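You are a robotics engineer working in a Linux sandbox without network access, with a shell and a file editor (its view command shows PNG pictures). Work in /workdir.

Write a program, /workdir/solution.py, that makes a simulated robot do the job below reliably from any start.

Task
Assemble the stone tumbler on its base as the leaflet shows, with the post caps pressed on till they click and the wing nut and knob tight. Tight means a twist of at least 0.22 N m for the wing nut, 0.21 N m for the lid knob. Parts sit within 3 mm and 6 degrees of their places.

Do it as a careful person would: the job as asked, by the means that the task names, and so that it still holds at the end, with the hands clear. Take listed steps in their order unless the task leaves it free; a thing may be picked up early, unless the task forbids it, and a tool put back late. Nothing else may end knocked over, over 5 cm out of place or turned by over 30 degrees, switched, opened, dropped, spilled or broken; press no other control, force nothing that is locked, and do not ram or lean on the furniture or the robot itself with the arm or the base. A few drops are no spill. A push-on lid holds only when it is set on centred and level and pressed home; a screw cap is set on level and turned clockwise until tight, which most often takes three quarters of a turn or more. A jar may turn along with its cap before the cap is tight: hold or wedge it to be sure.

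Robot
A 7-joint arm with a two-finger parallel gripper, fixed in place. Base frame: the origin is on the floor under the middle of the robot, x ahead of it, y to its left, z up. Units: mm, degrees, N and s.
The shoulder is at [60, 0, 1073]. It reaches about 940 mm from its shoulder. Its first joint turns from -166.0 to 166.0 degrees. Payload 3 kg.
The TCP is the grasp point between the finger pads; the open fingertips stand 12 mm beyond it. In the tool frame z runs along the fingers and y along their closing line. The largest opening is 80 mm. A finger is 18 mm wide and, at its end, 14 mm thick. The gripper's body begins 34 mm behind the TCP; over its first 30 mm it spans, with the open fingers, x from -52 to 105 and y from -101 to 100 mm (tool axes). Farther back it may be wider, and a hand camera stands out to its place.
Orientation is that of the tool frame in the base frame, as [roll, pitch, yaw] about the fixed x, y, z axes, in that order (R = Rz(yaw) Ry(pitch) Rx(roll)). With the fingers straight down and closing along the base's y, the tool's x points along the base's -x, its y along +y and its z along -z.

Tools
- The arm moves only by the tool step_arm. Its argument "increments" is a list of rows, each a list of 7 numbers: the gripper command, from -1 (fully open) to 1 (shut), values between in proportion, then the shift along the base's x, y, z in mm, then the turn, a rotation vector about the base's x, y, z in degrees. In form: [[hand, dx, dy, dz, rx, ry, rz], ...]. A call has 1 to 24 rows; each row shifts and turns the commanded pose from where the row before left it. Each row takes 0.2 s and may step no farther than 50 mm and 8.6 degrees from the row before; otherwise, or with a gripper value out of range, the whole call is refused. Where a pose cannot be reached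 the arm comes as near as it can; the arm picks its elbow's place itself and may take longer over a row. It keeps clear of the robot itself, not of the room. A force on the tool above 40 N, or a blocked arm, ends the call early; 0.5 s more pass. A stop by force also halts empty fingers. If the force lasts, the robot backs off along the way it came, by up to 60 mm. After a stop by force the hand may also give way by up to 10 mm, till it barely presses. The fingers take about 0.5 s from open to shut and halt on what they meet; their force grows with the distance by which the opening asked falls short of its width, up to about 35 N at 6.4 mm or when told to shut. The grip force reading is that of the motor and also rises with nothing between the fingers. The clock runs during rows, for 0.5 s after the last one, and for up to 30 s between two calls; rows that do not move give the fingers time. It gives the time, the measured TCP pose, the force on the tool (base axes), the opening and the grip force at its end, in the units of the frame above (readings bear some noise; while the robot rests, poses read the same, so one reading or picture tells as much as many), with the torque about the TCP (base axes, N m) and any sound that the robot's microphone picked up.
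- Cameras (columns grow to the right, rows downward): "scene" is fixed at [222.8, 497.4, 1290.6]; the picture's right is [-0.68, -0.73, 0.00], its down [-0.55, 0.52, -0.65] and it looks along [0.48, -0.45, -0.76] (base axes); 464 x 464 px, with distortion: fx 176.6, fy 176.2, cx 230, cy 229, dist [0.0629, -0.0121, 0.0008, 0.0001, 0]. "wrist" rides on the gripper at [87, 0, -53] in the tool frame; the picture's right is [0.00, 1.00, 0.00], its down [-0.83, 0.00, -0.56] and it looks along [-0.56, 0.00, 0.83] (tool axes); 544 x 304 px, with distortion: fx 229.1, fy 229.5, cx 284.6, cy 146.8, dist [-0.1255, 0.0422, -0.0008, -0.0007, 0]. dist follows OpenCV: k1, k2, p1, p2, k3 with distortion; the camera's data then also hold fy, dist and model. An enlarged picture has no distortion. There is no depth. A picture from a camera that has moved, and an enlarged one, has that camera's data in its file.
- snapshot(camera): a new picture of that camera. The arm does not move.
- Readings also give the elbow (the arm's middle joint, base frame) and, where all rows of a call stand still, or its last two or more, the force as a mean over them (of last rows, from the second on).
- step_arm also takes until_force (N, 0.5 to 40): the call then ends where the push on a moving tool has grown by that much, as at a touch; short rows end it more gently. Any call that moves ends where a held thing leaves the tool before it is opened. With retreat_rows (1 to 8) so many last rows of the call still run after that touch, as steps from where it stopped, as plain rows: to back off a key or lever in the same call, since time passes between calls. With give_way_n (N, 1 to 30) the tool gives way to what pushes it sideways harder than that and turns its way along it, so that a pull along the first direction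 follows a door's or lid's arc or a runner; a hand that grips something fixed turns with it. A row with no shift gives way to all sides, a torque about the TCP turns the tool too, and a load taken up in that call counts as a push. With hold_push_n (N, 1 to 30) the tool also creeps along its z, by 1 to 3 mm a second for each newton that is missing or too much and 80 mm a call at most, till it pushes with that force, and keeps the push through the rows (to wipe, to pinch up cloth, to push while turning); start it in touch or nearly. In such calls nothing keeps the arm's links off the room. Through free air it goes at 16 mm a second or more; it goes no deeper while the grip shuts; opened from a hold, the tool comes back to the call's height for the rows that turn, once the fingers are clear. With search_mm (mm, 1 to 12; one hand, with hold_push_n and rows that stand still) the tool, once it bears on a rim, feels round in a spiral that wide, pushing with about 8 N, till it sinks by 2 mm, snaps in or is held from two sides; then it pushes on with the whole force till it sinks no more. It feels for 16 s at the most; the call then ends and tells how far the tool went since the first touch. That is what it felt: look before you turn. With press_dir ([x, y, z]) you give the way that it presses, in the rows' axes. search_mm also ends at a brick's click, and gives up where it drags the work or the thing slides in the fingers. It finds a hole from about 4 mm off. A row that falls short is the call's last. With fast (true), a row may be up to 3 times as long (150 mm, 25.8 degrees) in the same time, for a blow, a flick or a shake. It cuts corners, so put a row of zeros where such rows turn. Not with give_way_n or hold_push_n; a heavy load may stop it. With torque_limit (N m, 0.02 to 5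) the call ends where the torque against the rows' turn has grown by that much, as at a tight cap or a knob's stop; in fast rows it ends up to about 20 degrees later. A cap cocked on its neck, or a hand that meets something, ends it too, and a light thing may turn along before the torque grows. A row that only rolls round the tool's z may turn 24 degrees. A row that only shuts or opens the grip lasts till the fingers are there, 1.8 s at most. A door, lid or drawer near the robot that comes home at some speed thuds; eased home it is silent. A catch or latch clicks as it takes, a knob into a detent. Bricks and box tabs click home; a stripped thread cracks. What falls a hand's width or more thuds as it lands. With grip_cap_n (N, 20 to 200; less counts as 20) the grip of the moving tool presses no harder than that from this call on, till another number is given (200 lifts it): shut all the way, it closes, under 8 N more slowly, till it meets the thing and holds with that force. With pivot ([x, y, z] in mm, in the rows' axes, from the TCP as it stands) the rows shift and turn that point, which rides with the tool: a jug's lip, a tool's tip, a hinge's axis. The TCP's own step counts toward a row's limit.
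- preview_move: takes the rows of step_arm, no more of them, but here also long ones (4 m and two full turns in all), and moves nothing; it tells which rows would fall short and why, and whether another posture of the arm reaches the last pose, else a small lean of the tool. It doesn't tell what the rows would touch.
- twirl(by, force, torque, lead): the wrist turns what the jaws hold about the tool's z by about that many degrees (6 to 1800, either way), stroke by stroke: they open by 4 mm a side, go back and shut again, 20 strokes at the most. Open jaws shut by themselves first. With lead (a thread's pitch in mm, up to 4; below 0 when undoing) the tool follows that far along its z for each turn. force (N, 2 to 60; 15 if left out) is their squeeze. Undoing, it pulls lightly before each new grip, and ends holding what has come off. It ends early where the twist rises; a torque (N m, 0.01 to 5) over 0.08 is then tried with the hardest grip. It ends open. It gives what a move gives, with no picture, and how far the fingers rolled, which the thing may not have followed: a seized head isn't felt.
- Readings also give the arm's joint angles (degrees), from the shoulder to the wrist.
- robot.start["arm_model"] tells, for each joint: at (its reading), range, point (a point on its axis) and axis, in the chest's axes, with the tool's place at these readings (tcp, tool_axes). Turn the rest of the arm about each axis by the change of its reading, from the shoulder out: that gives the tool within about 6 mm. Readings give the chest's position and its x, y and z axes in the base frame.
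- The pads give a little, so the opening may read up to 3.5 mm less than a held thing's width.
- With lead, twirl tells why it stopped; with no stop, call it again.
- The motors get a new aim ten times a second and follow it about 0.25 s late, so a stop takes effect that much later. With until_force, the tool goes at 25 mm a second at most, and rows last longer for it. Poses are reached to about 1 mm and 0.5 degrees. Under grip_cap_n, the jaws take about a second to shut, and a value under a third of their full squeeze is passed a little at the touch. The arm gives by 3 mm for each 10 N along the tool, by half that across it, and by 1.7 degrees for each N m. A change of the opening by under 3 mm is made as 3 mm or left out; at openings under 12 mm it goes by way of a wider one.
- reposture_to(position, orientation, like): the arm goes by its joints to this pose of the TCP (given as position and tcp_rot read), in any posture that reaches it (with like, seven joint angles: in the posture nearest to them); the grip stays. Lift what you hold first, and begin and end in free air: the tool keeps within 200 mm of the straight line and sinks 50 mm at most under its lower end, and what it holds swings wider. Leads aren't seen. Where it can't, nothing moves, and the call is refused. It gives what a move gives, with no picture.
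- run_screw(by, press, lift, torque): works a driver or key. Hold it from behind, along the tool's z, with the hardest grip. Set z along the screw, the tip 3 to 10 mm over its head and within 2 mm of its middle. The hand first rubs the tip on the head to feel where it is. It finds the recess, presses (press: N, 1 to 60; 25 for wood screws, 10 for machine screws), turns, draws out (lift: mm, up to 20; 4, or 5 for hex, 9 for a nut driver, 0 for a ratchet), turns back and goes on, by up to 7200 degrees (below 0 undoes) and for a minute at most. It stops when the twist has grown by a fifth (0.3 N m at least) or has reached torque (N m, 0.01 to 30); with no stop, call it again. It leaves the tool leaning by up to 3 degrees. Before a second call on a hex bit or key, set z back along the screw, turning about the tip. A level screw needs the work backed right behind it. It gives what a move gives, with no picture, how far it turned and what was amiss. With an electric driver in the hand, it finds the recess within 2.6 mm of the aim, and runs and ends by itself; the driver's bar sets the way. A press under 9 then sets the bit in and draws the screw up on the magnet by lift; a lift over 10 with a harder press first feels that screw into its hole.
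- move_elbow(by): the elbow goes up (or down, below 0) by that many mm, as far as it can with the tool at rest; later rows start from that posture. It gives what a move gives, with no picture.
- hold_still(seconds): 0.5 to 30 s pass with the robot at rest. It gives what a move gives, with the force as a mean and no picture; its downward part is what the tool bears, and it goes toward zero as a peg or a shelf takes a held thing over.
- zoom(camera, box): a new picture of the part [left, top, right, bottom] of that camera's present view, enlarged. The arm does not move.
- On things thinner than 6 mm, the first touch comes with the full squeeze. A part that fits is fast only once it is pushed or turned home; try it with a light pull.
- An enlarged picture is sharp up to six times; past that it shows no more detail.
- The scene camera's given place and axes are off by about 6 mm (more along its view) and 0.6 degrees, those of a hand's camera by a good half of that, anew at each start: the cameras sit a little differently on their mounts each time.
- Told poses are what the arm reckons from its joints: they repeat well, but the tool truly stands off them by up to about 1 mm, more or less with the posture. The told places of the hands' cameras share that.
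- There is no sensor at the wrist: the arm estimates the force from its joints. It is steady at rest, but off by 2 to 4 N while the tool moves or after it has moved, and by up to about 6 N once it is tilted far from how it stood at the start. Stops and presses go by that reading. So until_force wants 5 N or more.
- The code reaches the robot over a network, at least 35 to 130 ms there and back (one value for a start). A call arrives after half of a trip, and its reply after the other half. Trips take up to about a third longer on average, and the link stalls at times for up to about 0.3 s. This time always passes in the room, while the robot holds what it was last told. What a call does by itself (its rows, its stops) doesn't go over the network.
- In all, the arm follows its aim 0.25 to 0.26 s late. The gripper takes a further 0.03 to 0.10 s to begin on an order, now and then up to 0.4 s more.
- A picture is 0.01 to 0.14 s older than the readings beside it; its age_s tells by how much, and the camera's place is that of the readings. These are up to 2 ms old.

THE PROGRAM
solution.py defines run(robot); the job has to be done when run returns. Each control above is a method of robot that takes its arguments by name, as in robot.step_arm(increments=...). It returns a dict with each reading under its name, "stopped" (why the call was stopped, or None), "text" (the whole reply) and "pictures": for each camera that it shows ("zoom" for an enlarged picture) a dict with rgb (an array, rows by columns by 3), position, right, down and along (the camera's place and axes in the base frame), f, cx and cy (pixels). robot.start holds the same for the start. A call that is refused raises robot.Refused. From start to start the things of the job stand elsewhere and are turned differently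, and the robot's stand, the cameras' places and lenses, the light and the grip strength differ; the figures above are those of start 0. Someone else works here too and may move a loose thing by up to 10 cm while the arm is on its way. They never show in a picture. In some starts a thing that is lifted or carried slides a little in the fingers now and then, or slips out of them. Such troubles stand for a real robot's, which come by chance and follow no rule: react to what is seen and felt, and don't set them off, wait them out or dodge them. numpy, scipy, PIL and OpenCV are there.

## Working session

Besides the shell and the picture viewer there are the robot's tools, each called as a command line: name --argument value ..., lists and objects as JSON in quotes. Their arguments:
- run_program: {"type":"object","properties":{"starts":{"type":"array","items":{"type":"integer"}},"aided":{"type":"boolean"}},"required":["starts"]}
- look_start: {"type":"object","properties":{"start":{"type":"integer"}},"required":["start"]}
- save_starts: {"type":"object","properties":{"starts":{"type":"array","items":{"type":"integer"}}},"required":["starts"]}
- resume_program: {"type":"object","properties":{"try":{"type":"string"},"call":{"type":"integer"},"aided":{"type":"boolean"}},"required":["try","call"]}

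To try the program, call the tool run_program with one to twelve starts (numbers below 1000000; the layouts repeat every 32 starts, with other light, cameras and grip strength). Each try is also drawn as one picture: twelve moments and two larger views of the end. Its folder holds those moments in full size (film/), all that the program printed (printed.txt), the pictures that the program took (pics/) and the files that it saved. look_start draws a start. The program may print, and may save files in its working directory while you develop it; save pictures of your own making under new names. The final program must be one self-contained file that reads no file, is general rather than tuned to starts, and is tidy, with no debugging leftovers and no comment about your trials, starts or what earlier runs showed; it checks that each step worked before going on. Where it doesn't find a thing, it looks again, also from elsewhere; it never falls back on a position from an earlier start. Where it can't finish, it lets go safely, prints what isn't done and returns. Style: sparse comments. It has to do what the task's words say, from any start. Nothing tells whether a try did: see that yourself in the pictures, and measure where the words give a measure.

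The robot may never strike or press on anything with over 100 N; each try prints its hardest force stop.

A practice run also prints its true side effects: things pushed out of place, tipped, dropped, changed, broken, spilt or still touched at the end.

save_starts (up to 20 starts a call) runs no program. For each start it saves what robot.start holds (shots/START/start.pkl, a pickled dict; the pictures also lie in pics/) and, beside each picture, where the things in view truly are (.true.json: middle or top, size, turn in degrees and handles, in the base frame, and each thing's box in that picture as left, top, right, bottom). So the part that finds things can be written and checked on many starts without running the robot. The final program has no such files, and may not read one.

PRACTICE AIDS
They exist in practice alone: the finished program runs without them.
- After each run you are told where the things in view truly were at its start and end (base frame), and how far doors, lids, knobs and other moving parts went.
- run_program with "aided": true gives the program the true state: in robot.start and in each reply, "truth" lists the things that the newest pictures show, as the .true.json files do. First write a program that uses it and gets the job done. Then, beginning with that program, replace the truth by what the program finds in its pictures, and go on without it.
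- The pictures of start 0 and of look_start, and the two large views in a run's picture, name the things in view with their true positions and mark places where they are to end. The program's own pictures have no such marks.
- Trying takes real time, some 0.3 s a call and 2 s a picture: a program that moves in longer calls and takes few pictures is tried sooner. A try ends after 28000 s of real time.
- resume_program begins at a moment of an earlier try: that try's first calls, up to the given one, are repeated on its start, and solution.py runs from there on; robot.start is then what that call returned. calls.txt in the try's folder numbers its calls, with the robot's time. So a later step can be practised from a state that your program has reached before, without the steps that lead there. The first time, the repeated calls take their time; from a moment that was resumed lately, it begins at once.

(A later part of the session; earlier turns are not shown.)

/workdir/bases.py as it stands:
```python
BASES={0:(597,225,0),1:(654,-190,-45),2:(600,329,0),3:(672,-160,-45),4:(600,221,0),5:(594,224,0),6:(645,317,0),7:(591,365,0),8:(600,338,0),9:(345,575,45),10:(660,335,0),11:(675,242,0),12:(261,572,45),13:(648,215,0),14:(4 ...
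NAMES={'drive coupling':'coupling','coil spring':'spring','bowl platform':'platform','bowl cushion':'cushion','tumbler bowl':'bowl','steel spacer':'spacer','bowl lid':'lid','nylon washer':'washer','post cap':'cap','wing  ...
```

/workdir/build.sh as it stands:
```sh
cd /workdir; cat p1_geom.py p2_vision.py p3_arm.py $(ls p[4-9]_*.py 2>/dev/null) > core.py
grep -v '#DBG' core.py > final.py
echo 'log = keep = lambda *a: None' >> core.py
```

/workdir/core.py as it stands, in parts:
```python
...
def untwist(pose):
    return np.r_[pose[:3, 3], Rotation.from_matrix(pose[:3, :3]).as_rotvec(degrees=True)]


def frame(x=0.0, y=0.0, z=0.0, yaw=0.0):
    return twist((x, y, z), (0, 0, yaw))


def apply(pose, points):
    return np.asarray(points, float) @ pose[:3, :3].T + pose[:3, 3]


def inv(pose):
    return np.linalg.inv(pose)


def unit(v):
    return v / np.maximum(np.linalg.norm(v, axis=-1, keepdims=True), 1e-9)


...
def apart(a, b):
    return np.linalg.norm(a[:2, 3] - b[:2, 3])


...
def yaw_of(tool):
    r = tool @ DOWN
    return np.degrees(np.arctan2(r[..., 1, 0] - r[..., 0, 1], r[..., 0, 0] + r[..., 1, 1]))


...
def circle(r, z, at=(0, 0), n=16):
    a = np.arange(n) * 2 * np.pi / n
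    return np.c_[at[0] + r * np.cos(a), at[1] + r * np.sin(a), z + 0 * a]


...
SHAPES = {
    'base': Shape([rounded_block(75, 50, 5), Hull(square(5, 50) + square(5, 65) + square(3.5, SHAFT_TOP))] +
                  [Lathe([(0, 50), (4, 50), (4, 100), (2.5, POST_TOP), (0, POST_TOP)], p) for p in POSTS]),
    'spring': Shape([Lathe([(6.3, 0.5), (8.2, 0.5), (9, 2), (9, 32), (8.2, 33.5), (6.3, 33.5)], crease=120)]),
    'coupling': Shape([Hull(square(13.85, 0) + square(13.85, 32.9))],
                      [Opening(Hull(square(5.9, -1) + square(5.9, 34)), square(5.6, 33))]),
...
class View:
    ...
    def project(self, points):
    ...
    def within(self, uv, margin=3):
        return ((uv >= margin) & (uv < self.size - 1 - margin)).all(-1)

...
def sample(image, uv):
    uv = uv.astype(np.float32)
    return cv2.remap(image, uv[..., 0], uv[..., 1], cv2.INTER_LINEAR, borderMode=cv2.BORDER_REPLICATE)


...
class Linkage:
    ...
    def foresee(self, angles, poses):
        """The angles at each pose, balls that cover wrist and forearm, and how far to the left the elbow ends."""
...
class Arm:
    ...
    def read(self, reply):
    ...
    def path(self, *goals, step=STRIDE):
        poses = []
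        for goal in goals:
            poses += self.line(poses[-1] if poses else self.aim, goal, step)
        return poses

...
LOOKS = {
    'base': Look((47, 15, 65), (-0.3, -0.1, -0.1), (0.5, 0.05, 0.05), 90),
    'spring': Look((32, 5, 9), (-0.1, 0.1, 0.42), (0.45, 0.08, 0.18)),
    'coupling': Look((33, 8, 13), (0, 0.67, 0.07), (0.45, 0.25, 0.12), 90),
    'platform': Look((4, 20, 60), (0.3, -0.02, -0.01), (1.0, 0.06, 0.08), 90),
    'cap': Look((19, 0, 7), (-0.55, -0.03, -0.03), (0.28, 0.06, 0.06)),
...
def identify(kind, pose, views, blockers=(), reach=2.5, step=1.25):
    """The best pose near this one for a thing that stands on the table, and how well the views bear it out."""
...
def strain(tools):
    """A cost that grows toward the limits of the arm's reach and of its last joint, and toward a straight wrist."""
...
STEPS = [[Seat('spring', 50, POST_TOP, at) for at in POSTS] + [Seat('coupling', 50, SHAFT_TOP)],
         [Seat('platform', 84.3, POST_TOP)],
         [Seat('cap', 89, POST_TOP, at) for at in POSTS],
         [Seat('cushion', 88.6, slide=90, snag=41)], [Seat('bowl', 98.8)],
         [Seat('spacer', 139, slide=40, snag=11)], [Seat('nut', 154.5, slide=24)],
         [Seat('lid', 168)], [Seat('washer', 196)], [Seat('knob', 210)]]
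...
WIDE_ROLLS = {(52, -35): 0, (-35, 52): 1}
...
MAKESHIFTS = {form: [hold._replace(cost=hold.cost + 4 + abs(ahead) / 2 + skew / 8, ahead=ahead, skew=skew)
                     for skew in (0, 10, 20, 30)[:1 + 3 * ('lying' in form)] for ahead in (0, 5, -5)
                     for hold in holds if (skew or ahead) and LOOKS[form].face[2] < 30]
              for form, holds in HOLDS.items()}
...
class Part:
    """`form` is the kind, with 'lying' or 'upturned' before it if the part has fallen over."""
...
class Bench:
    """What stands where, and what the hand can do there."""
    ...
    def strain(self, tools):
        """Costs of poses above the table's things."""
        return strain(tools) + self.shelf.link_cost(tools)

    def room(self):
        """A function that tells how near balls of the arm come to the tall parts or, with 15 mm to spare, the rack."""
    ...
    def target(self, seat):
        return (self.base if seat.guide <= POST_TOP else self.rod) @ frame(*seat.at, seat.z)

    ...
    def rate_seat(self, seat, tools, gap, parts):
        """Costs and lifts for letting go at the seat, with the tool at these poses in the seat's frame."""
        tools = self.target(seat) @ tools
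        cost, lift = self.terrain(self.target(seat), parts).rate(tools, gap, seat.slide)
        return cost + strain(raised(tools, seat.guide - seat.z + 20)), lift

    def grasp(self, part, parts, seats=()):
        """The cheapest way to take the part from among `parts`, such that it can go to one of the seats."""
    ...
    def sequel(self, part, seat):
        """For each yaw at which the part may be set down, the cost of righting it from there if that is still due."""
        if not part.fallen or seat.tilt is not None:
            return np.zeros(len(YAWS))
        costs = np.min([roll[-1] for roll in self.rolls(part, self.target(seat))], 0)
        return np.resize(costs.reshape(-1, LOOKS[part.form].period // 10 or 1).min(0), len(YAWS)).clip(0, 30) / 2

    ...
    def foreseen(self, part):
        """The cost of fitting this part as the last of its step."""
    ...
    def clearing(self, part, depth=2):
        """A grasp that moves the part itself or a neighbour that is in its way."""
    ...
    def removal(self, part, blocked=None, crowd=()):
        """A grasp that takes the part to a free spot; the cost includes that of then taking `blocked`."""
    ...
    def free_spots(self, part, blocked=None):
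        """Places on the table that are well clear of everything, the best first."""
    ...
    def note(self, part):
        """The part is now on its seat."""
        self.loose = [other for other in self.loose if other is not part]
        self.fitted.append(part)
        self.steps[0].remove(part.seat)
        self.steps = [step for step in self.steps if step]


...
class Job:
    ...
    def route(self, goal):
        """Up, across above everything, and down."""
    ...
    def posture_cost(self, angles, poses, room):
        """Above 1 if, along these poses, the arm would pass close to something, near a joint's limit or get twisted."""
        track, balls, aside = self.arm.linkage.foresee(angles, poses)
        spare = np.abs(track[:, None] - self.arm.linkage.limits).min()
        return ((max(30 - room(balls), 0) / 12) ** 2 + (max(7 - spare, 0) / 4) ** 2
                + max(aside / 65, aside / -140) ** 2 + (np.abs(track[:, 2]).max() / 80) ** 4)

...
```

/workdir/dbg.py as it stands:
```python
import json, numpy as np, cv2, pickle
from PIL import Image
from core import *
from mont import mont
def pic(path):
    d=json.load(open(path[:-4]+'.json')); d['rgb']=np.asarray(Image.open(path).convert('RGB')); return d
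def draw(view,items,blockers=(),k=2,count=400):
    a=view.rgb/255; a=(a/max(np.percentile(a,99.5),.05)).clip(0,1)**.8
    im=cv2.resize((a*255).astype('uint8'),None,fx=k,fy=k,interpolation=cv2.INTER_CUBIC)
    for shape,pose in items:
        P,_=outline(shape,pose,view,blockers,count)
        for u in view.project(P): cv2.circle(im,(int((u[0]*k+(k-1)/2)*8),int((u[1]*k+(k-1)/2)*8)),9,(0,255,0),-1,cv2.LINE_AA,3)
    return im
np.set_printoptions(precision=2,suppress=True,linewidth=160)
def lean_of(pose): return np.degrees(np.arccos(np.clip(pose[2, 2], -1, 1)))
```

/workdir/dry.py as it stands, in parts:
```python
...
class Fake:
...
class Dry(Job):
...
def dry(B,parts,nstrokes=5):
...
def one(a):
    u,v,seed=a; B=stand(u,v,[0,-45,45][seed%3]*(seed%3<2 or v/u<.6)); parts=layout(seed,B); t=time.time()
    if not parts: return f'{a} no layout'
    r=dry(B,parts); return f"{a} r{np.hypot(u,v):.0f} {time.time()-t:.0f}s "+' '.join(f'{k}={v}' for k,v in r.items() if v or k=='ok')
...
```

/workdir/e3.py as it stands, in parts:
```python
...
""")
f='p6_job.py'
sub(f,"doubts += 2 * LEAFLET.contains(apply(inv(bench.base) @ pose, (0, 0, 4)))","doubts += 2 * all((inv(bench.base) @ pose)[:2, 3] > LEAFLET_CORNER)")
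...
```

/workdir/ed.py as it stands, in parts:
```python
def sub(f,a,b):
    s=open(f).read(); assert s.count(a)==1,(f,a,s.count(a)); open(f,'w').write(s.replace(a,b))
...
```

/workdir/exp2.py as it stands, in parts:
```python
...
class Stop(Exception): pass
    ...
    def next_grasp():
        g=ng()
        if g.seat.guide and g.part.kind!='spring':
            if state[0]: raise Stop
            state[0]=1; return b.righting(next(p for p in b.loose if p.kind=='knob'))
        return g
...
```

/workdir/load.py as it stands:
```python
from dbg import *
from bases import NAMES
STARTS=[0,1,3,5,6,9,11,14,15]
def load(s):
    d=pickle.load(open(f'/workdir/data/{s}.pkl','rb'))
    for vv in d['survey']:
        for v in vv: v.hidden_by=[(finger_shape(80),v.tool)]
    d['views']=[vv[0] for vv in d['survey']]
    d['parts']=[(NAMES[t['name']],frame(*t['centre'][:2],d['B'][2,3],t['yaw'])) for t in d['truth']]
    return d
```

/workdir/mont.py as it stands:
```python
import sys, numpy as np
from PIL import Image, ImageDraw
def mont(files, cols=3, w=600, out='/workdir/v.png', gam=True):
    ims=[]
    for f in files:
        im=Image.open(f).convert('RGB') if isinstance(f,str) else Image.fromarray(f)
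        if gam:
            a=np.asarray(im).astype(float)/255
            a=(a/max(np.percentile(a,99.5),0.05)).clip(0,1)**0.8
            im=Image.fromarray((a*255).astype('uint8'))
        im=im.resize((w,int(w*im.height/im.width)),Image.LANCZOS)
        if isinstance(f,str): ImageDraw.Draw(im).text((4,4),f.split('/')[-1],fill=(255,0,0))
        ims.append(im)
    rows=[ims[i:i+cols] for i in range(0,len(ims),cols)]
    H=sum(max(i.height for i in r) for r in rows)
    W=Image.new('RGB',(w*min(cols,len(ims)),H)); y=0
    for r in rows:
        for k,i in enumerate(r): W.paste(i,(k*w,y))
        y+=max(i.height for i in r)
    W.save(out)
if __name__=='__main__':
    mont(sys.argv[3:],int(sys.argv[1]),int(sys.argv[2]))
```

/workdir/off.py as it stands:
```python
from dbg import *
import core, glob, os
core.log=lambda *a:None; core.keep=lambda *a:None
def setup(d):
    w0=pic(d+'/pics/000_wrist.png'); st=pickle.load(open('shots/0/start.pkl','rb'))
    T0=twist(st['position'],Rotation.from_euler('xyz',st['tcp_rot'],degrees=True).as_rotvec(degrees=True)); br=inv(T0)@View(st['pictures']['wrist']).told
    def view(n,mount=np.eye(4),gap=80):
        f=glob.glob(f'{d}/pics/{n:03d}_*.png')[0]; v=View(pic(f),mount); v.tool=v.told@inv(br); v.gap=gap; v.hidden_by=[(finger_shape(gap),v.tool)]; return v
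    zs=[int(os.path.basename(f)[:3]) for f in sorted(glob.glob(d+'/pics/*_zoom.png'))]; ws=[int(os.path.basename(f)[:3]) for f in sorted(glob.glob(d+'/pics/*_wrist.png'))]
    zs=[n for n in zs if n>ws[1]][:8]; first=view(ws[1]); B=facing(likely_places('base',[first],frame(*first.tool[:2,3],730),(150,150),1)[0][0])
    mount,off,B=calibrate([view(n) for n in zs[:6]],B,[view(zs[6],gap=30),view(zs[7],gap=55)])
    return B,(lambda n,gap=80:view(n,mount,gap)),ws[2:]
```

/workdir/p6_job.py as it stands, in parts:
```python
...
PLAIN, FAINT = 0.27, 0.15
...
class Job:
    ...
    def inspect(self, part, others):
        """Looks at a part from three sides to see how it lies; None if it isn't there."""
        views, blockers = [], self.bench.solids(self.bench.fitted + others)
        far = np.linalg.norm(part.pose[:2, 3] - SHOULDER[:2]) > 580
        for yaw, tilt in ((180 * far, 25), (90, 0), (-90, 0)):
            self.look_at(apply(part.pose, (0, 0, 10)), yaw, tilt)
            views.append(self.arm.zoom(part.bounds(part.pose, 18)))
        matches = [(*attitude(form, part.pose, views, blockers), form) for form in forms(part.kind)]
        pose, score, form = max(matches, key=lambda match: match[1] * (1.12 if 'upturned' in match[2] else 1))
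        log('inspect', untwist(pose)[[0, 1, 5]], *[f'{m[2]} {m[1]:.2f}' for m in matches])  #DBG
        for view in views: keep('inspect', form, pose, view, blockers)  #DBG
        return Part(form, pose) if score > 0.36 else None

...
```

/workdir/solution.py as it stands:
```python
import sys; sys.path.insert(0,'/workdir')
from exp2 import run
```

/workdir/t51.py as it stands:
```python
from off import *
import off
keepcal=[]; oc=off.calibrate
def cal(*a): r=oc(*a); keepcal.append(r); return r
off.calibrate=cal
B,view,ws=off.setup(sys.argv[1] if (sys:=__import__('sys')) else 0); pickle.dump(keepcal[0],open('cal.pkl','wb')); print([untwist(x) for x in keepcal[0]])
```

View /workdir/runs/065_start20/film.png

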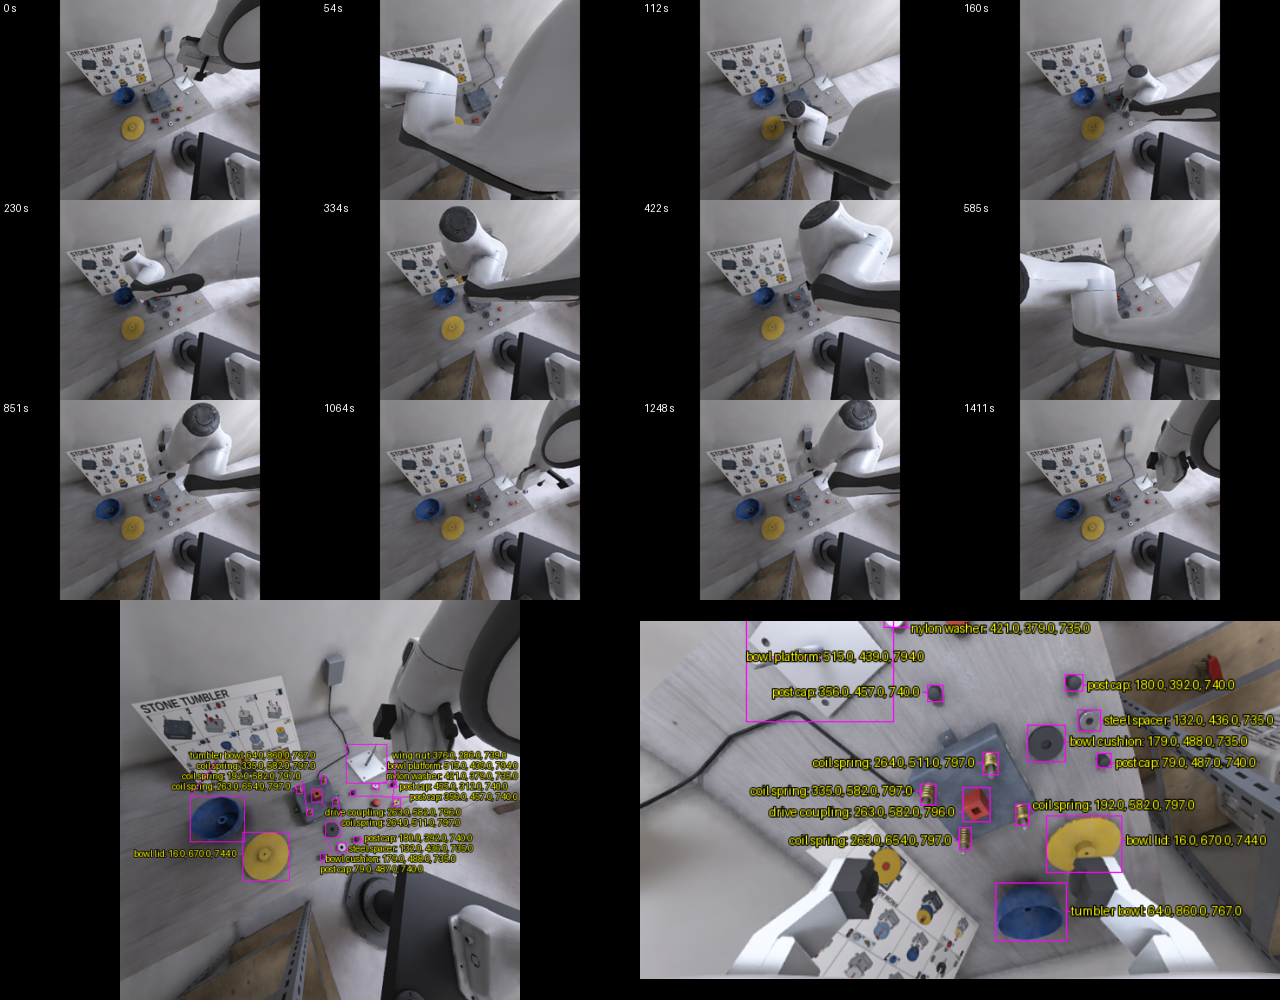

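```bash
cd /workdir; grep -h '^inspect' runs/*/log.txt | cut -c1-120; cat > t52.py <<'E'
from off import *
import sys
from bases import NAMES
TR={'064_start20':{'washer':(421,379),'spacer':(132,436),'nut':(376,286)}}
for d,T in TR.items():
    B,view,ws=setup('runs/'+d); S=[ws[i:i+8] for i in range(0,len(ws),8)]
    for s in S[:11:2]:
        V=[view(n) for n in s]
        for k,xy in T.items():
            if k=='nut': continue
            P=frame(*xy,B[2,3]); p,sc,col=identify(k,P,V,[(SHAPES['base'],B)]); look=LOOKS[k]; z,inner,outer=look.face
            face=apply(p,np.vstack([circle(r,z+1) for r in np.linspace(inner+.5,outer-.5,3)])); ground=apply(p,np.vstack([circle(outer*k_+10,z,n=30) for k_ in(1.2,1.8,2.4)]))
            vs=sorted([v for v in V if v.within(v.project(p[:3,3]))],key=lambda v:-unit(v.eye-p[:3,3])[2])[:4]
            print(s[0],k,round(sc,2),round(col,2),[(np.median(sample(v.tones,v.project(face)[None])[0],0)-np.median(sample(v.tones,v.project(ground)[None])[0],0)).round(2).tolist() for v in vs])
E
python3 t52.py | sed 's/0000000[0-9]*//g; s/9999999[0-9]*//g' | cut -c1-330
```

```text
inspect [198.95 425.35 -65.02] cap 0.40 lying cap 0.81 upturned cap 0.35
inspect [350.11 322.75 -21.79] cap 0.59 lying cap 0.89 upturned cap 0.42
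inspect [509.89 275.73  45.1 ] knob 0.83 lying knob 0.48 upturned knob 0.89
inspect [350.27 322.7  -21.79] cap 0.60 lying cap 0.87 upturned cap 0.41
inspect [509.15 274.99  45.1 ] knob 0.83 lying knob 0.48 upturned knob 0.89
inspect [198.41 425.1  -65.02] cap 0.46 lying cap 0.80 upturned cap 0.34
inspect [198.41 425.1  -65.02] cap 0.46 lying cap 0.81 upturned cap 0.35
inspect [350.16 323.03 -21.79] cap 0.61 lying cap 0.88 upturned cap 0.41
inspect [198.16 425.64 -65.02] cap 0.47 lying cap 0.80 upturned cap 0.36
inspect [510.   275.84  45.1 ] knob 0.84 lying knob 0.50 upturned knob 0.89
inspect [350.09 322.69 -23.9 ] cap 0.61 lying cap 0.88 upturned cap 0.45
inspect [509.11 275.02  45.1 ] knob 0.88 lying knob 0.48 upturned knob 0.89
inspect [198.16 425.64 -65.02] cap 0.45 lying cap 0.82 upturned cap 0.34
inspect [349.85 322.94 -21.79] cap 0.60 lying cap 0.88 upturned cap 0.43
inspect [198.16 425.64 -65.02] cap 0.41 lying cap 0.81 upturned cap 0.34
inspect [509.96 275.87  45.1 ] knob 0.86 lying knob 0.49 upturned knob 0.89
inspect [350.27 322.7  -21.79] cap 0.61 lying cap 0.88 upturned cap 0.42
inspect [198.16 425.64 -65.02] cap 0.45 lying cap 0.80 upturned cap 0.34
inspect [350.63 322.93 -23.9 ] cap 0.61 lying cap 0.90 upturned cap 0.41
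inspect [432.38 224.9  153.1 ] spring 0.27 lying spring 0.70
inspect [198.21 425.35 -65.02] cap 0.45 lying cap 0.82 upturned cap 0.34
inspect [350.19 322.96 -23.9 ] cap 0.61 lying cap 0.89 upturned cap 0.44
inspect [509.15 274.99  45.1 ] knob 0.83 lying knob 0.49 upturned knob 0.89
inspect [198.95 425.35 -65.02] cap 0.40 lying cap 0.81 upturned cap 0.34
inspect [349.85 322.94 -21.79] cap 0.61 lying cap 0.90 upturned cap 0.42
inspect [508.62 275.3   45.1 ] knob 0.83 lying knob 0.49 upturned knob 0.88
inspect [432.77 224.29 153.1 ] spring 0.28 lying spring 0.69
inspect [ 98.26 532.3   82.56] coupling 0.37 lying coupling 0.90
inspect [433.19 405.67  90.1 ] nut 0.81 lying nut 0.22 upturned nut 0.47
inspect [646.32 474.9   56.59] washer 0.27 lying washer 0.35
inspect [412.55 299.84  95.59] washer 0.40 lying washer 0.75
inspect [479.87 341.23  45.1 ] cap 0.95 lying cap 0.60 upturned cap 0.73
inspect [432.58 224.9  153.1 ] spring 0.32 lying spring 0.57
inspect [188.49 412.79  45.1 ] knob 0.89 lying knob 0.47 upturned knob 0.89
inspect [362.4  348.88  45.1 ] cap 0.95 lying cap 0.61 upturned cap 0.73
inspect [186.67 421.66  45.1 ] knob 0.90 lying knob 0.47 upturned knob 0.88
inspect [ 91.5  544.46  86.33] coupling 0.92 lying coupling 0.65
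inspect [430.65 225.55 153.1 ] spring 0.32 lying spring 0.55
inspect [187.59 419.82  45.1 ] knob 0.88 lying knob 0.47 upturned knob 0.89
inspect [362.22 325.32   0.3 ] cap 0.93 lying cap 0.59 upturned cap 0.72
inspect [459.47 360.5  162.53] spacer 0.10 lying spacer 0.34
inspect [ 678.41 -211.88    0.02] knob 0.93 lying knob 0.51 upturned knob 0.75
inspect [572.05  31.43  -0.14] spring 0.89 lying spring 0.49
inspect [459.95 365.13 165.38] spacer 0.09 lying spacer 0.34
inspect [810.63 163.09  84.75] spring 0.35 lying spring 0.59
inspect [810.58 162.48  84.74] spring 0.36 lying spring 0.60
inspect [535.94 175.85  37.09] spring 0.27 lying spring 0.58
inspect [459.9  362.61 165.37] spacer 0.07 lying spacer 0.36
inspect [589.88 -98.88  -0.14] spring 0.89 lying spring 0.51
inspect [626.17 -83.32  -0.14] spacer 0.78 lying spacer 0.27
inspect [ 502.33 -275.37   33.13] cap 0.52 lying cap 0.84 upturned cap 0.35
inspect [ 515.41 -346.04  -44.87] cap 0.97 lying cap 0.63 upturned cap 0.74
inspect [261.71 775.95  94.65] spring 0.18 lying spring 0.61
inspect [320.99 353.91  44.88] spring 0.90 lying spring 0.49
inspect [339.49 325.62  44.88] knob 0.83 lying knob 0.50 upturned knob 0.90
inspect [454.48 311.35  44.88] cap 0.98 lying cap 0.65 upturned cap 0.75
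inspect [328.12 358.72 104.88] knob 0.53 lying knob 0.80 upturned knob 0.43
inspect [346.6  358.31  44.88] knob 0.93 lying knob 0.51 upturned knob 0.74
inspect [585.81 461.41  44.88] washer 0.32 lying washer 0.42
inspect [421.38 378.88  44.88] washer 0.85 lying washer 0.30
31 washer 0.42 0.49 [[0.33000001311302185, -0.00, 0.01], [0.3100000023841858, -0.00, 0.01], [-0.8799999952316284, -0.00, -0.00], [-0.07999999821186066, 0.00, 0.0]]
31 spacer 0.69 0.72 [[-0.11999999731779099, -0.00, -0.00], [0.550000011920929, -0.02, -0.0], [-0.1899999976158142, -0.0, 0.01], [0.6200000047683716, -0.00, 0.05]]
199 washer 0.52 0.63 [[0.3400000035762787, -0.00, 0.01], [0.30000001192092896, -0.00, 0.01], [0.2, -0.00, 0.01], [-0.3100000023841858, -0.00, -0.00]]
199 spacer 0.7 0.73 [[0.3799999952316284, -0.02, -0.02], [-0.1899999976158142, -0.00, -0.0], [0.6200000047683716, -0.0, 0.05], [-0.20999999344348907, -0.0, 0.00]]
263 washer 0.57 0.86 [[0.3400000035762787, -0.00, 0.01], [0.30000001192092896, -0.00, 0.01], [0.30000001192092896, -0.00, 0.01], [0.2199999988079071, -0.00, 0.00]]
263 spacer 0.71 0.69 [[-0.02, -0.01, -0.01], [0.6100000143051147, -0.01, 0.03], [-0.23000000417232513, -0.0, 0.00], [0.6200000047683716, -0.00, 0.05]]
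312 washer 0.49 0.54 [[0.30000001192092896, -0.00, 0.01], [0.3499999940395355, -0.00, 0.01], [-0.9800000190734863, -0.00, 0.0], [0.07, -0.00, -0.00]]
312 spacer 0.66 0.75 [[-0.14, -0.00, -0.00], [0.4699999988079071, -0.02, -0.01], [0.6299999952316284, -0.00, 0.05], [-0.17000000178813934, -0.0, 0.00]]
379 washer 0.59 0.75 [[0.30000001192092896, -0.00, 0.01], [0.3199999928474426, -0.00, 0.01], [0.1599999964237213, -0.00, 0.00], [0.23000000417232513, -0.01, -0.00]]
379 spacer 0.67 0.7 [[-0.07, -0.01, -0.00], [0.6000000238418579, -0.01, 0.02], [-0.1899999976158142, -0.0, 0.00], [0.6200000047683716, -0.00, 0.05]]
421 washer 0.48 0.46 [[0.3499999940395355, -0.00, 0.01], [0.28999999165534973, -0.00, 0.01], [-1.2300000190734863, -0.0, 0.00], [-1.1399999856948853, -0.00, -0.00]]
421 spacer 0.68 0.74 [[0.38999998569488525, -0.02, -0.02], [-0.1599999964237213, -0.00, -0.00], [0.6200000047683716, -0.0, 0.05], [-0.2, -0.0, 0.01]]
```

```bash
cd /workdir; python3 - <<'E'
from ed import *
sub('p6_job.py',"if score > 0.36 else None","if score > 0.48 else None")
E
sh build.sh
time python3 t50.py "range(200,500)" 3; time python3 dry.py 2 "[(600,230,1),(590,-190,4),(440,330,6),(645,116,9)]"
```

```text
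204 B582 lying cap(120,-44) yaw-46 r681 3s fit cap c2; fit cap c2; FAIL there is no room to right the cap (alone inf)
262 B644 upturned cap(178,68) yaw18 r830 3s fit cap c1; fit cap c1; fit cap c6; FAIL there is no room to right the cap (alone inf)
271 B615 upturned knob(177,-16) yaw139 r774 1s FAIL there is no room to right the knob (alone inf)
298 B642 upturned cap(95,-69) yaw-173 r716 2s fit cap c2; fit cap c1; FAIL there is no room to right the cap (alone inf)
342 B632 lying cap(144,55) yaw-71 r784 0s FAIL there is no room to right the cap (alone inf)
403 B606 lying cap(110,-39) yaw54 r693 2s fit cap c1; fit cap c1; FAIL there is no room to right the cap (alone inf)
433 B637 lying spring(105,34) yaw-46 r744 16s fit coupling c0; fit spring c1; fit spring c1; FAIL there is no room to right the spring (alone 12)
257 7 [204, 262, 271, 298, 342, 403, 433]
(600, 230, 1) r643 23s ok=True notes=['cap r766 c0->T'] t=576
(590, -190, 4) r620 29s ok=True notes=['nut r771 c1->T'] rooms={'approach<take': -41} t=595
(440, 330, 6) r550 24s ok=True notes=['bowl r738 c5->T'] t=578
(645, 116, 9) r655 20s ok=True notes=['cap r565 c3->T'] t=573
real	2m23.670s
user	4m40.473s
sys	0m1.478s

real	0m50.078s
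user	1m34.217s
sys	0m2.546s
```

```bash
cd /workdir; cat > t53.py <<'E'
import dry
from dry import *
o=Fake.step_arm
def step(s,increments,**k):
    before=dict(s.rooms); r=o(s,increments,**k)
    for w,v in s.rooms.items():
        if v<0 and v<before.get(w,99):
            B=s.job.bench.base; print(w,round(v),'q',s.q.round(),'tcp uv',apply(inv(B),s.cmd[:3,3]).round(),'yaw',yaw_of(s.cmd).round(),'fitted',len(s.job.bench.fitted),s.job.last)
            balls=s.L.foresee(s.q,[s.cmd])[1]; print([ (apply(inv(B),b).round().tolist(),round(s.room(b[None]))) for b in balls if s.room(b[None])<5])
    return r
Fake.step_arm=step
t=Dry.take
def take(s,g): s.last=(g.part.kind,apply(inv(s.B),g.part.pose[:3,3]).round(),round(g.cost,1)); t(s,g)
Dry.take=take
import sys
print(one(eval(sys.argv[1])))
E
python3 t53.py "(590,-190,4)"
```

```text
approach<take -41 q [-25. -18. -26. 151. -10.  52.   9.] tcp uv [-205.  154.  245.] yaw -52.0 fitted 15 ('washer', array([-206.,  154.,    0.]), np.float64(0.6))
[([-346.0, 206.0, 530.0], -17), ([-381.0, 187.0, 564.0], -41), ([-416.0, 162.0, 598.0], -22), ([-379.0, 142.0, 563.0], 0), ([-416.0, 140.0, 598.0], 0), ([-452.0, 138.0, 632.0], 2), ([-488.0, 136.0, 667.0], 4)]
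(590, -190, 4) r620 27s ok=True notes=['nut r771 c1->T'] rooms={'approach<take': -41} t=595
```

```bash
cd /workdir; cat >> t53.py <<'E'
E
python3 - <<'E'
s=open('/workdir/t53.py').read()
s=s.replace("import sys\n","""import sys
tr=Job.travel
def travel(s,goal,opening=None,down=0.):
    on=getattr(s,'last',[0])[0]=='washer'
    if on:
        room=s.bench.room(); r=s.route(goal); print('travel',[(apply(inv(s.B),p[:3,3]).round().tolist(),round(yaw_of(p))) for p in r],'q',s.arm.angles.round(),'cost',round(s.posture_cost(s.arm.angles,s.arm.path(*r),room),1),'nominal',s.bench.strain(goal[None]))
    core.log=(lambda *a:print(*a) if a[0]=='  swing' else 0) if on else (lambda *a:0)
    tr(s,goal,opening,down)
Job.travel=travel
""")
open('/workdir/t53.py','w').write(s)
E
python3 t53.py "(590,-190,4)" | head -20
```

```text
travel [([-0.0, 0.0, 245.0], -85), ([-148.0, -44.0, 245.0], -19), ([-206.0, 155.0, 245.0], 38), ([-206.0, 155.0, 245.0], 38)] q [-77.  19.  15. 109.  -6.  53.  26.] cost 70.1 nominal [inf]
  swing 4 70.06349006119198 8.208748612316704 [[-126.   53.   79.  105.  -55.   73.   55.]] [-126.   53.   79.  105.  -55.   73.   55.]
  swing 0 8.208704273143185 8.208704273143185 [] [-152.   65.  109.  149.  -65.   82.  -39.]
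travel [([-206.0, 155.0, 245.0], 38), ([-148.0, -44.0, 245.0], -11), ([-205.0, 154.0, 245.0], -52), ([-205.0, 154.0, 67.0], -52)] q [-152.   65.  109.  149.  -65.   82.  -39.] cost 6.7 nominal [2.]
  swing 2 69.46246647947024 40.547556104527295 [[-28.  -9. -44. 130.  -8.  57. -39.]] [-28.  -9. -44. 130.  -8.  57. -39.]
approach<take -41 q [-25. -18. -26. 151. -10.  52.   9.] tcp uv [-205.  154.  245.] yaw -52.0 fitted 15 ('washer', array([-206.,  154.,    0.]), np.float64(0.6))
[([-346.0, 206.0, 530.0], -17), ([-381.0, 187.0, 564.0], -41), ([-416.0, 162.0, 598.0], -22), ([-379.0, 142.0, 563.0], 0), ([-416.0, 140.0, 598.0], 0), ([-452.0, 138.0, 632.0], 2), ([-488.0, 136.0, 667.0], 4)]
  swing 3 40.48514131295994 7.532686685522868 [[ 23. -52. -71. 147. -49.  72.  40.]] [ 23. -52. -71. 147. -49.  72.  40.]
travel [([-205.0, 154.0, 246.0], -52), ([1.0, -0.0, 250.0], -65), ([1.0, -0.0, 250.0], -65)] q [  55.  -52. -121.  144.  -79.   46.   53.] cost 6.3 nominal [0.]
  swing 1 3.443594522632997 2.0299123257855882 [[-62.  -7. -11. 130.  -2.  57. -44.]] [-62.  -7. -11. 130.  -2.  57. -44.]
  swing 0 0.030999034235173587 0.030999034235173587 [] [-56.  21.  -7. 103.   3.  62.   0.]
travel [([1.0, -0.0, 245.0], -65), ([0.0, -0.0, 245.0], -65), ([0.0, -0.0, 244.0], -65)] q [-56.  24.  -7. 105.   4.  57.  -0.] cost 0.0 nominal [0.]
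travel [([-0.0, 0.0, 244.0], -65), ([0.0, -0.0, 244.0], -65), ([0.0, -0.0, 243.0], -65)] q [-56.  18.  -7. 109.   3.  53.   0.] cost 0.0 nominal [0.]
travel [([-0.0, 0.0, 244.0], -65), ([0.0, -0.0, 244.0], 25), ([0.0, -0.0, 243.0], 25)] q [-56.  18.  -7. 109.   3.  53.   0.] cost 0.0 nominal [0.]
(590, -190, 4) r620 31s ok=True notes=['nut r771 c1->T'] rooms={'approach<take': -41} t=595
```

```bash
cd /workdir; cat > t54.py <<'E'
from dry import *
from bases import *
import json,glob
P={}
for s in range(16):
    x,y,yaw=BASES[s]; B=frame(x,y,730,yaw); got={}
    for n in (s,s+32,s+64,s+96):
        for f in glob.glob(f'shots/{n}/pics/*.true.json'):
            d=json.load(open(f)); d=d if isinstance(d,list) else d.get('things',d.get('truth'))
            for t in d:
                c=t.get('centre') or t.get('middle')
                if t['name'] in NAMES and c: got[(t['name'],round(c[0]/15),round(c[1]/15))]=(NAMES[t['name']],apply(inv(B),c)[:2].round())
    P[s]=list(got.values())
    print(s,len(P[s]),[(k,p.tolist()) for k,p in P[s] if k not in('bowl','lid') and p[1]>85 and p[0]<-100],'lid',[p for k,p in P[s] if k=='lid'][:1])
E
python3 t54.py
```

```text
0 16 [('spring', [-136.0, 106.0])] lid [array([-150.,  229.])]
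1 16 [] lid [array([-124.,  281.])]
2 16 [('cap', [-177.0, 97.0])] lid [array([-163.,  234.])]
3 17 [] lid [array([-104.,  199.])]
4 16 [('spring', [-109.0, 116.0])] lid [array([-153.,  235.])]
5 16 [('washer', [-179.0, 94.0])] lid [array([-142.,  332.])]
6 16 [('cap', [-115.0, 150.0])] lid [array([-146.,  340.])]
7 16 [] lid [array([-167.,  230.])]
8 16 [('spring', [-145.0, 128.0])] lid [array([-190.,  287.])]
9 18 [('cap', [-158.0, 148.0])] lid [array([-142.,  289.])]
10 16 [('spacer', [-240.0, 156.0]), ('nut', [-131.0, 94.0])] lid [array([-153.,  321.])]
11 17 [] lid [array([-126.,  282.])]
12 17 [] lid [array([-100.,  244.])]
13 16 [('spring', [-144.0, 91.0]), ('spring', [-192.0, 119.0])] lid [array([-117.,  364.])]
14 16 [] lid [array([-80., 262.])]
15 16 [] lid [array([-165.,  238.])]
```

```bash
cd /workdir; cat > t55.py <<'E'
from dry import *
from bases import *
import json,glob
def real(s):
    x,y,yaw=BASES[s]; B=frame(x,y,730,yaw); got=[]
    for n in (s,s+32,s+64,s+96):
        for f in glob.glob(f'shots/{n}/pics/*.true.json'):
            d=json.load(open(f)); d=d if isinstance(d,list) else d.get('things',d.get('truth'))
            for t in d:
                c=t.get('centre') or t.get('middle')
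                if t['name'] in NAMES and c:
                    P=frame(c[0],c[1],730,t.get('yaw',0))
                    if all(apart(P,q)>12 for _,q in got): got.append((NAMES[t['name']],P))
    b=Bench(B); b.loose=[Part(*g) for g in got]
    for k,n in (Counter(s.kind for st in STEPS for s in st)-Counter(k for k,_ in got)).items():
        for _ in range(n):
            p=Part(k,B); p.pose=b.target(next(b.free_spots(p))); b.loose.append(p); got.append((k,p.pose))
    return B,got
def one(s):
    B,parts=real(s); r=dry(B,parts); return f"{s} {len(parts)} "+' '.join(f'{k}={v}' for k,v in r.items() if v or k=='ok')
if __name__=='__main__':
    from multiprocessing import Pool
    with Pool(2) as p:
        for s in p.imap_unordered(one,eval(sys.argv[1])): print(s,flush=True)
E
time python3 t55.py "range(16)"
```

```text
1 17 ok=True t=552
0 17 ok=True t=566
3 17 ok=True notes=['bowl r833 c4->T', 'nut r570 c1->T'] rooms={'carry<put': 3} t=602
2 17 ok=True notes=['cap r739 c4->T', 'cap r592 c3->T'] t=601
4 17 ok=True notes=['cap r481 c6->T'] t=574
5 17 ok=True t=562
6 17 ok=True t=559
7 17 ok=True notes=['bowl r854 c5->T', 'cap r828 c3->T', 'cap r765 c0->T'] t=612
8 17 ok=True notes=['cap r725 c4->T'] t=576
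9 17 ok=True notes=['cushion r800 c3->T'] t=588
10 17 ok=True notes=['cap r812 c5->T', 'cap r791 c3->T'] stretch={'approach<take': 712} t=608
12 17 ok=True notes=['cap r493 c5->T', 'nut r740 c6->T'] t=599
11 17 ok=False events=['there is no room to grip the spacer. x12'] notes=['knob r756 c4->T'] stretch={'approach<take': 707, 'take': 713, 'carry<put': 711} t=622
13 17 ok=True notes=['nut r566 c7->T'] t=572
14 17 ok=True t=570
15 17 ok=True notes=['bowl r787 c3->T'] t=574
real	2m59.834s
user	5m38.572s
sys	0m7.553s
```

```bash
cd /workdir; cat > t56.py <<'E'
from t55 import *
B,parts=real(11)
for k,p in parts: print(k,apply(inv(B),p[:3,3])[:2].round(),round(np.linalg.norm(p[:2,3]-SHOULDER[:2])))
d=pickle.load(open('data/11.pkl','rb')); print([(NAMES[t['name']],apply(inv(B),t['centre'])[:2].round().tolist()) for t in d['truth']])
b=Bench(B); b.loose=[Part(*g) for g in parts]
try:
  while b.steps:
    sp=[p for p in b.loose if p.kind=='spacer'][0]
    if b.steps[0][0].kind in('platform','bowl','spacer'): print('  foreseen',b.foreseen(sp),'removal',b.removal(sp).cost,'clearing',b.clearing(sp).cost,'alone',b.grasp(sp,b.fitted).cost)
    g=b.next_grasp(); p=g.part; print(p.kind,round(g.cost,1),g.seat.guide)
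    if g.seat.guide: p.pose=b.target(g.seat); p.seat=g.seat; b.note(p)
    else: c=b.rate_seat(g.seat,TURNS@g.tool,g.hold.opening,b.parts(p))[0]; p.pose=b.target(g.seat)@TURNS[c.argmin()]
    p.moves+=1
except Trouble as e: print(e)
E
python3 t56.py
```

```text
coupling [-107.  -50.] 543
spring [-161.  -70.] 485
spring [-128. -237.] 487
spring [-197. -234.] 418
platform [ 101. -258.] 716
cushion [ -64. -234.] 551
bowl [ 93. 241.] 857
spacer [-19. -74.] 619
lid [-126.  282.] 717
washer [  79. -114.] 706
cap [ -78. -124.] 550
cap [ -34. -127.] 592
cap [-104. -293.] 514
cap [123. -77.] 756
nut [-143.   23.] 541
knob [ 134. -143.] 756
spring [131. 105.] 823
[('coupling', [-107.0, -50.0]), ('spring', [131.0, 105.0]), ('spring', [-161.0, -70.0]), ('spring', [-128.0, -237.0]), ('spring', [-197.0, -234.0]), ('platform', [101.0, -258.0]), ('cushion', [-64.0, -234.0]), ('bowl', [93.0, 241.0]), ('spacer', [-19.0, -74.0]), ('lid', [-126.0, 282.0]), ('washer', [79.0, -114.0]), ('cap', [-78.0, -124.0]), ('cap', [-34.0, -127.0]), ('cap', [-104.0, -293.0]), ('cap', [123.0, -77.0]), ('nut', [-143.0, 23.0]), ('knob', [134.0, -143.0])]
coupling 1.0 68.0
spring 0.8 103.0
spring 0.8 103.0
spring 0.8 103.0
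spring 5.9 103.0
  foreseen inf removal inf clearing inf alone inf
knob 4.1 0
  foreseen inf removal inf clearing inf alone inf
platform 0.0 103.0
cap 0.8 103.0
cap 1.3 103.0
cap 1.3 103.0
cap 4.6 103.0
cushion 2.0 213.3
  foreseen inf removal inf clearing inf alone inf
bowl 2.6 213.3
  foreseen inf removal inf clearing inf alone inf
there is no room to grip the spacer
```

```bash
cd /workdir; python3 - <<'E'
from load import *
d=load(11); print([t for t in d['truth'] if 'spacer' in t['name']]); B=d['B']; print(untwist(B))
ims=[]
for i in (2,3,4,5):
    v=d['views'][i]; cv2.imwrite(f'/tmp/a{i}.png',draw(v,[])[...,::-1])
E
python3 mont.py 2 900 /tmp/a2.png /tmp/a3.png /tmp/a4.png /tmp/a5.png
```

```text
[{'name': 'steel spacer', 'centre': [656.0, 168.0, 735.0], 'size': [28.0, 28.0, 10.0], 'yaw': -125.0, 'tilt': 0, 'foot_top_z': [730.0, 740.0]}]
[697.44 274.92 728.15   0.     0.     0.05]
```

View /workdir/v.png

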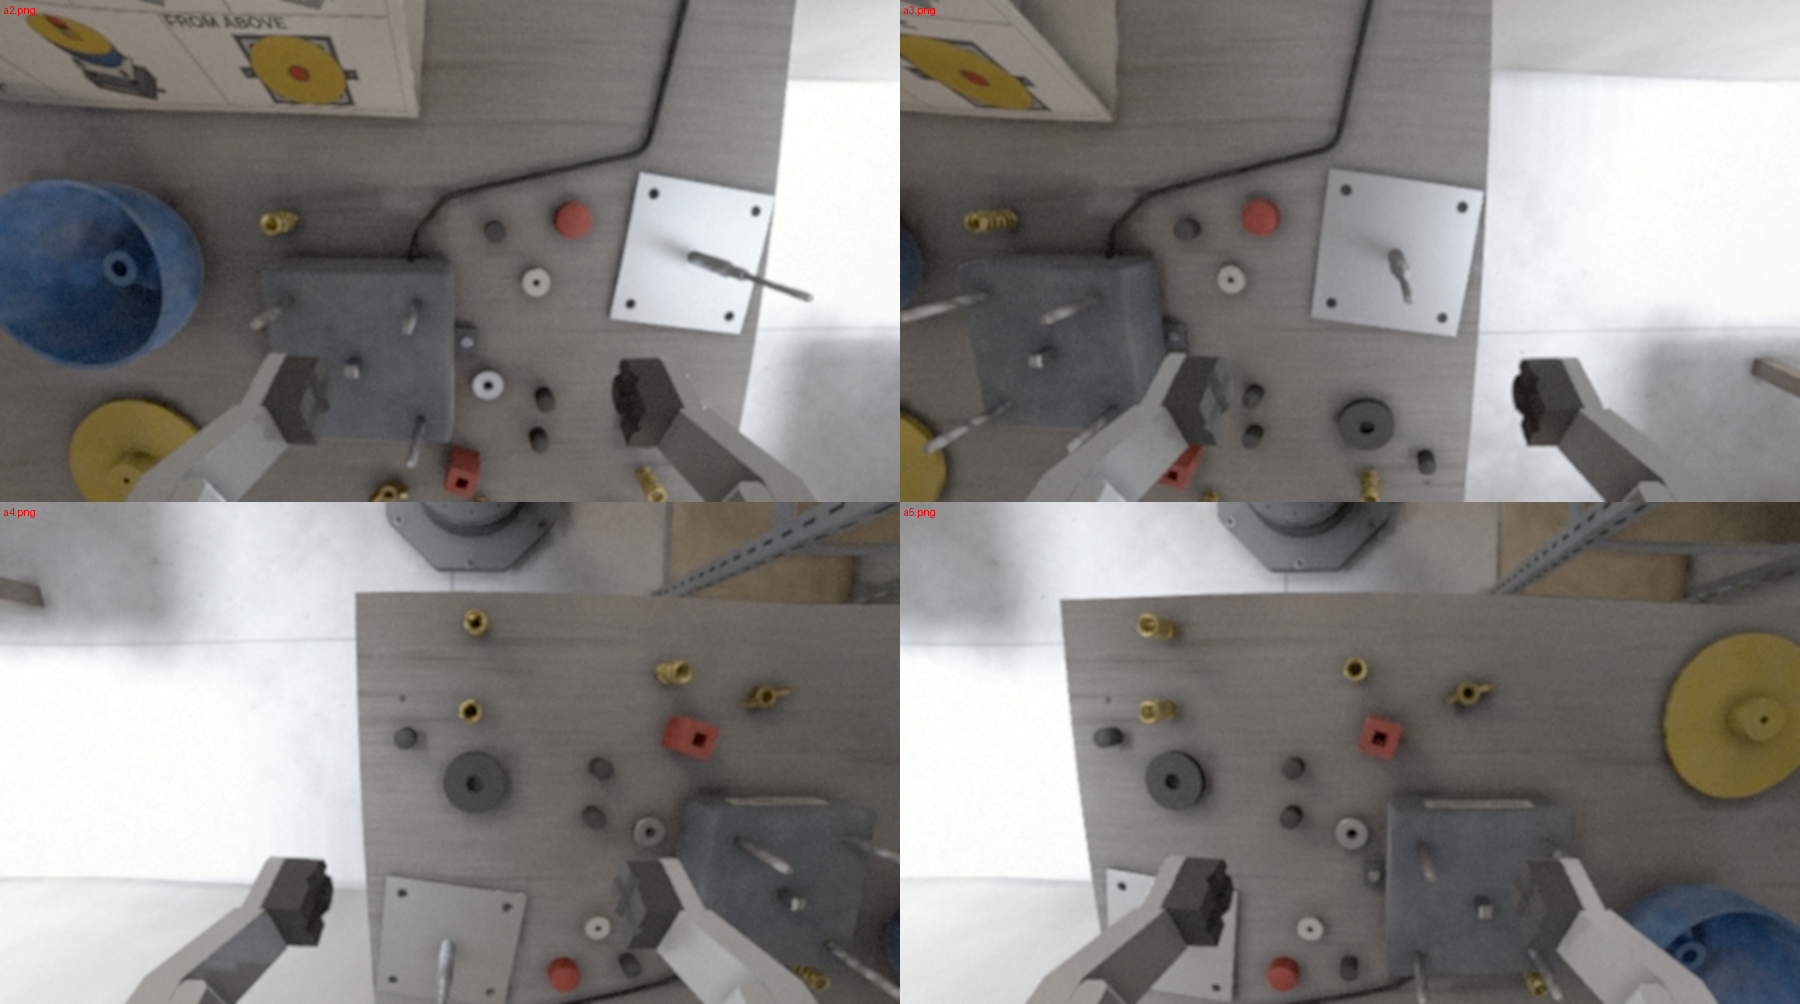

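```bash
cd /workdir; python3 - <<'E'
from load import *
import bases
Bs=dict(bases.BASES)
for s in STARTS:
    B=load(s)['B']; print(s,Bs[s],B[:2,3].round()); Bs[s]=(round(B[0,3]),round(B[1,3]),Bs[s][2])
t=open('bases.py').read().split('\n'); t[0]='BASES='+repr(Bs); open('bases.py','w').write('\n'.join(t))
E
time python3 t55.py "[11,15]"; sh build.sh; awk 'length>120' final.py; cp final.py solution.py; cp final.py vers/v3.py; python3 -m pyflakes final.py
```

```text
0 (597, 225, 0) [598. 224.]
1 (654, -190, -45) [ 653. -192.]
3 (672, -160, -45) [ 688. -158.]
5 (594, 224, 0) [599. 226.]
6 (645, 317, 0) [648. 324.]
9 (345, 575, 45) [335. 582.]
11 (675, 242, 0) [697. 275.]
14 (495, 326, 0) [499. 325.]
15 (705, 116, 0) [698. 126.]
11 17 ok=True notes=['bowl r857 c8->T'] stretch={'approach<take': 707, 'take': 710, 'carry<put': 708} t=576
15 17 ok=True notes=['bowl r787 c3->T'] t=579
real	0m27.635s
user	0m47.813s
sys	0m1.165s
python3.13: No module named pyflakes
```

run_program --starts '[21,22]'

```text
start 21: the program ran to its end; ended at 1629 s after 856 calls; force stops 0; side effects: none; picture: runs/066_start21/film.png
truly, at the start (base frame, mm): drive coupling middle [495.0, 121.0, 746.0], turned 18.0 degrees; coil spring middle [441.0, 465.0, 747.0], turned 93.0 degrees; coil spring middle [408.0, 520.0, 747.0], turned -101.0 degrees; coil spring middle [628.0, 40.0, 747.0], turned 110.0 degrees; coil spring middle [841.0, 304.0, 747.0], turned -43.0 degrees; bowl platform middle [656.0, 147.0, 794.0], turned -94.0 degrees; bowl cushion middle [488.0, 307.0, 735.0], turned 137.0 degrees; tumbler bowl middle [705.0, 537.0, 767.0], turned 169.0 degrees; steel spacer middle [505.0, 421.0, 735.0], turned 127.0 degrees; bowl lid middle [517.0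, 587.0, 744.0], turned -92.0 degrees; nylon washer middle [508.0, 57.0, 735.0], turned -57.0 degrees; post cap middle [543.0, 151.0, 740.0], turned 91.0 degrees; post cap middle [822.0, 366.0, 740.0], turned -14.0 degrees; post cap middle [557.0, 329.0, 740.0], turned -10.0 degrees; post cap middle [775.0, 380.0, 740.0], turned 10.0 degrees; wing nut middle [582.0, 264.0, 739.0], turned 169.0 degrees
truly, at the end (base frame, mm): coil spring middle [599.0, 324.0, 797.0], turned 92.0 degrees; coil spring middle [700.0, 325.0, 797.0], turned -101.0 degrees; bowl platform middle [648.0, 375.0, 878.0], turned -89.0 degrees; tumbler bowl middle [648.0, 375.0, 866.0], turned 65.0 degrees; bowl lid middle [648.0, 376.0, 912.0], turned -89.0 degrees; nylon washer middle [648.0, 375.0, 931.0], turned 15.0 degrees; post cap middle [598.0, 325.0, 830.0], turned 91.0 degrees; post cap middle [698.0, 325.0, 830.0], turned -54.0 degrees; post cap middle [598.0, 425.0, 829.0], turned -21.0 degrees; lid knob middle [648.0, 375.0, 945.0], turned 74.0 degrees
Setback: the arm stopped on its way: stopped in row 5: the held thing left the tool; the commanded pose is now the measured one.
Setback: the arm stopped on its way: stopped in row 10: the held thing left the tool; the commanded pose is now the measured one.
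The tumbler is assembled.

start 22: the program ran to its end; ended at 1348 s after 733 calls; force stops 0; side effects: none; picture: runs/066_start22/film.png
truly, at the start (base frame, mm): drive coupling middle [505.0, 149.0, 746.0], turned -112.0 degrees; coil spring middle [454.0, 160.0, 747.0], turned 65.0 degrees; coil spring middle [491.0, -2.0, 747.0], turned 34.0 degrees; coil spring middle [502.0, 221.0, 747.0], turned 33.0 degrees; bowl platform middle [742.0, 21.0, 794.0], turned -77.0 degrees; bowl cushion middle [555.0, -2.0, 735.0], turned -70.0 degrees; tumbler bowl middle [699.0, 473.0, 767.0], turned -177.0 degrees; steel spacer middle [572.0, 99.0, 735.0], turned 100.0 degrees; bowl lid middle [511.0, 548.0, 744.0], turned 82.0 degrees; nylon washer middle [438.0, 37.0, 735.0], turned 143.0 degrees; post cap middle [798.0, 309.0, 740.0], turned -107.0 degrees; post cap middle [627.0, 86.0, 740.0], turned -59.0 degrees; post cap middle [535.0, 276.0, 740.0], turned -156.0 degrees; post cap middle [599.0, 146.0, 740.0], turned 72.0 degrees; wing nut middle [454.0, 95.0, 739.0], turned -145.0 degrees; lid knob middle [662.0, 145.0, 739.0], turned -149.0 degrees
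truly, at the end (base frame, mm): coil spring middle [599.0, 223.0, 797.0], turned 63.0 degrees; coil spring middle [699.0, 224.0, 797.0], turned 42.0 degrees; bowl platform middle [648.0, 275.0, 878.0], turned -91.0 degrees; tumbler bowl middle [648.0, 275.0, 866.0], turned 178.0 degrees; bowl lid middle [648.0, 275.0, 912.0], turned 82.0 degrees; nylon washer middle [648.0, 274.0, 931.0], turned 153.0 degrees; post cap middle [698.0, 225.0, 829.0], turned -37.0 degrees; post cap middle [598.0, 225.0, 829.0], turned 71.0 degrees; lid knob middle [648.0, 275.0, 945.0], turned -177.0 degrees
The tumbler is assembled.
```

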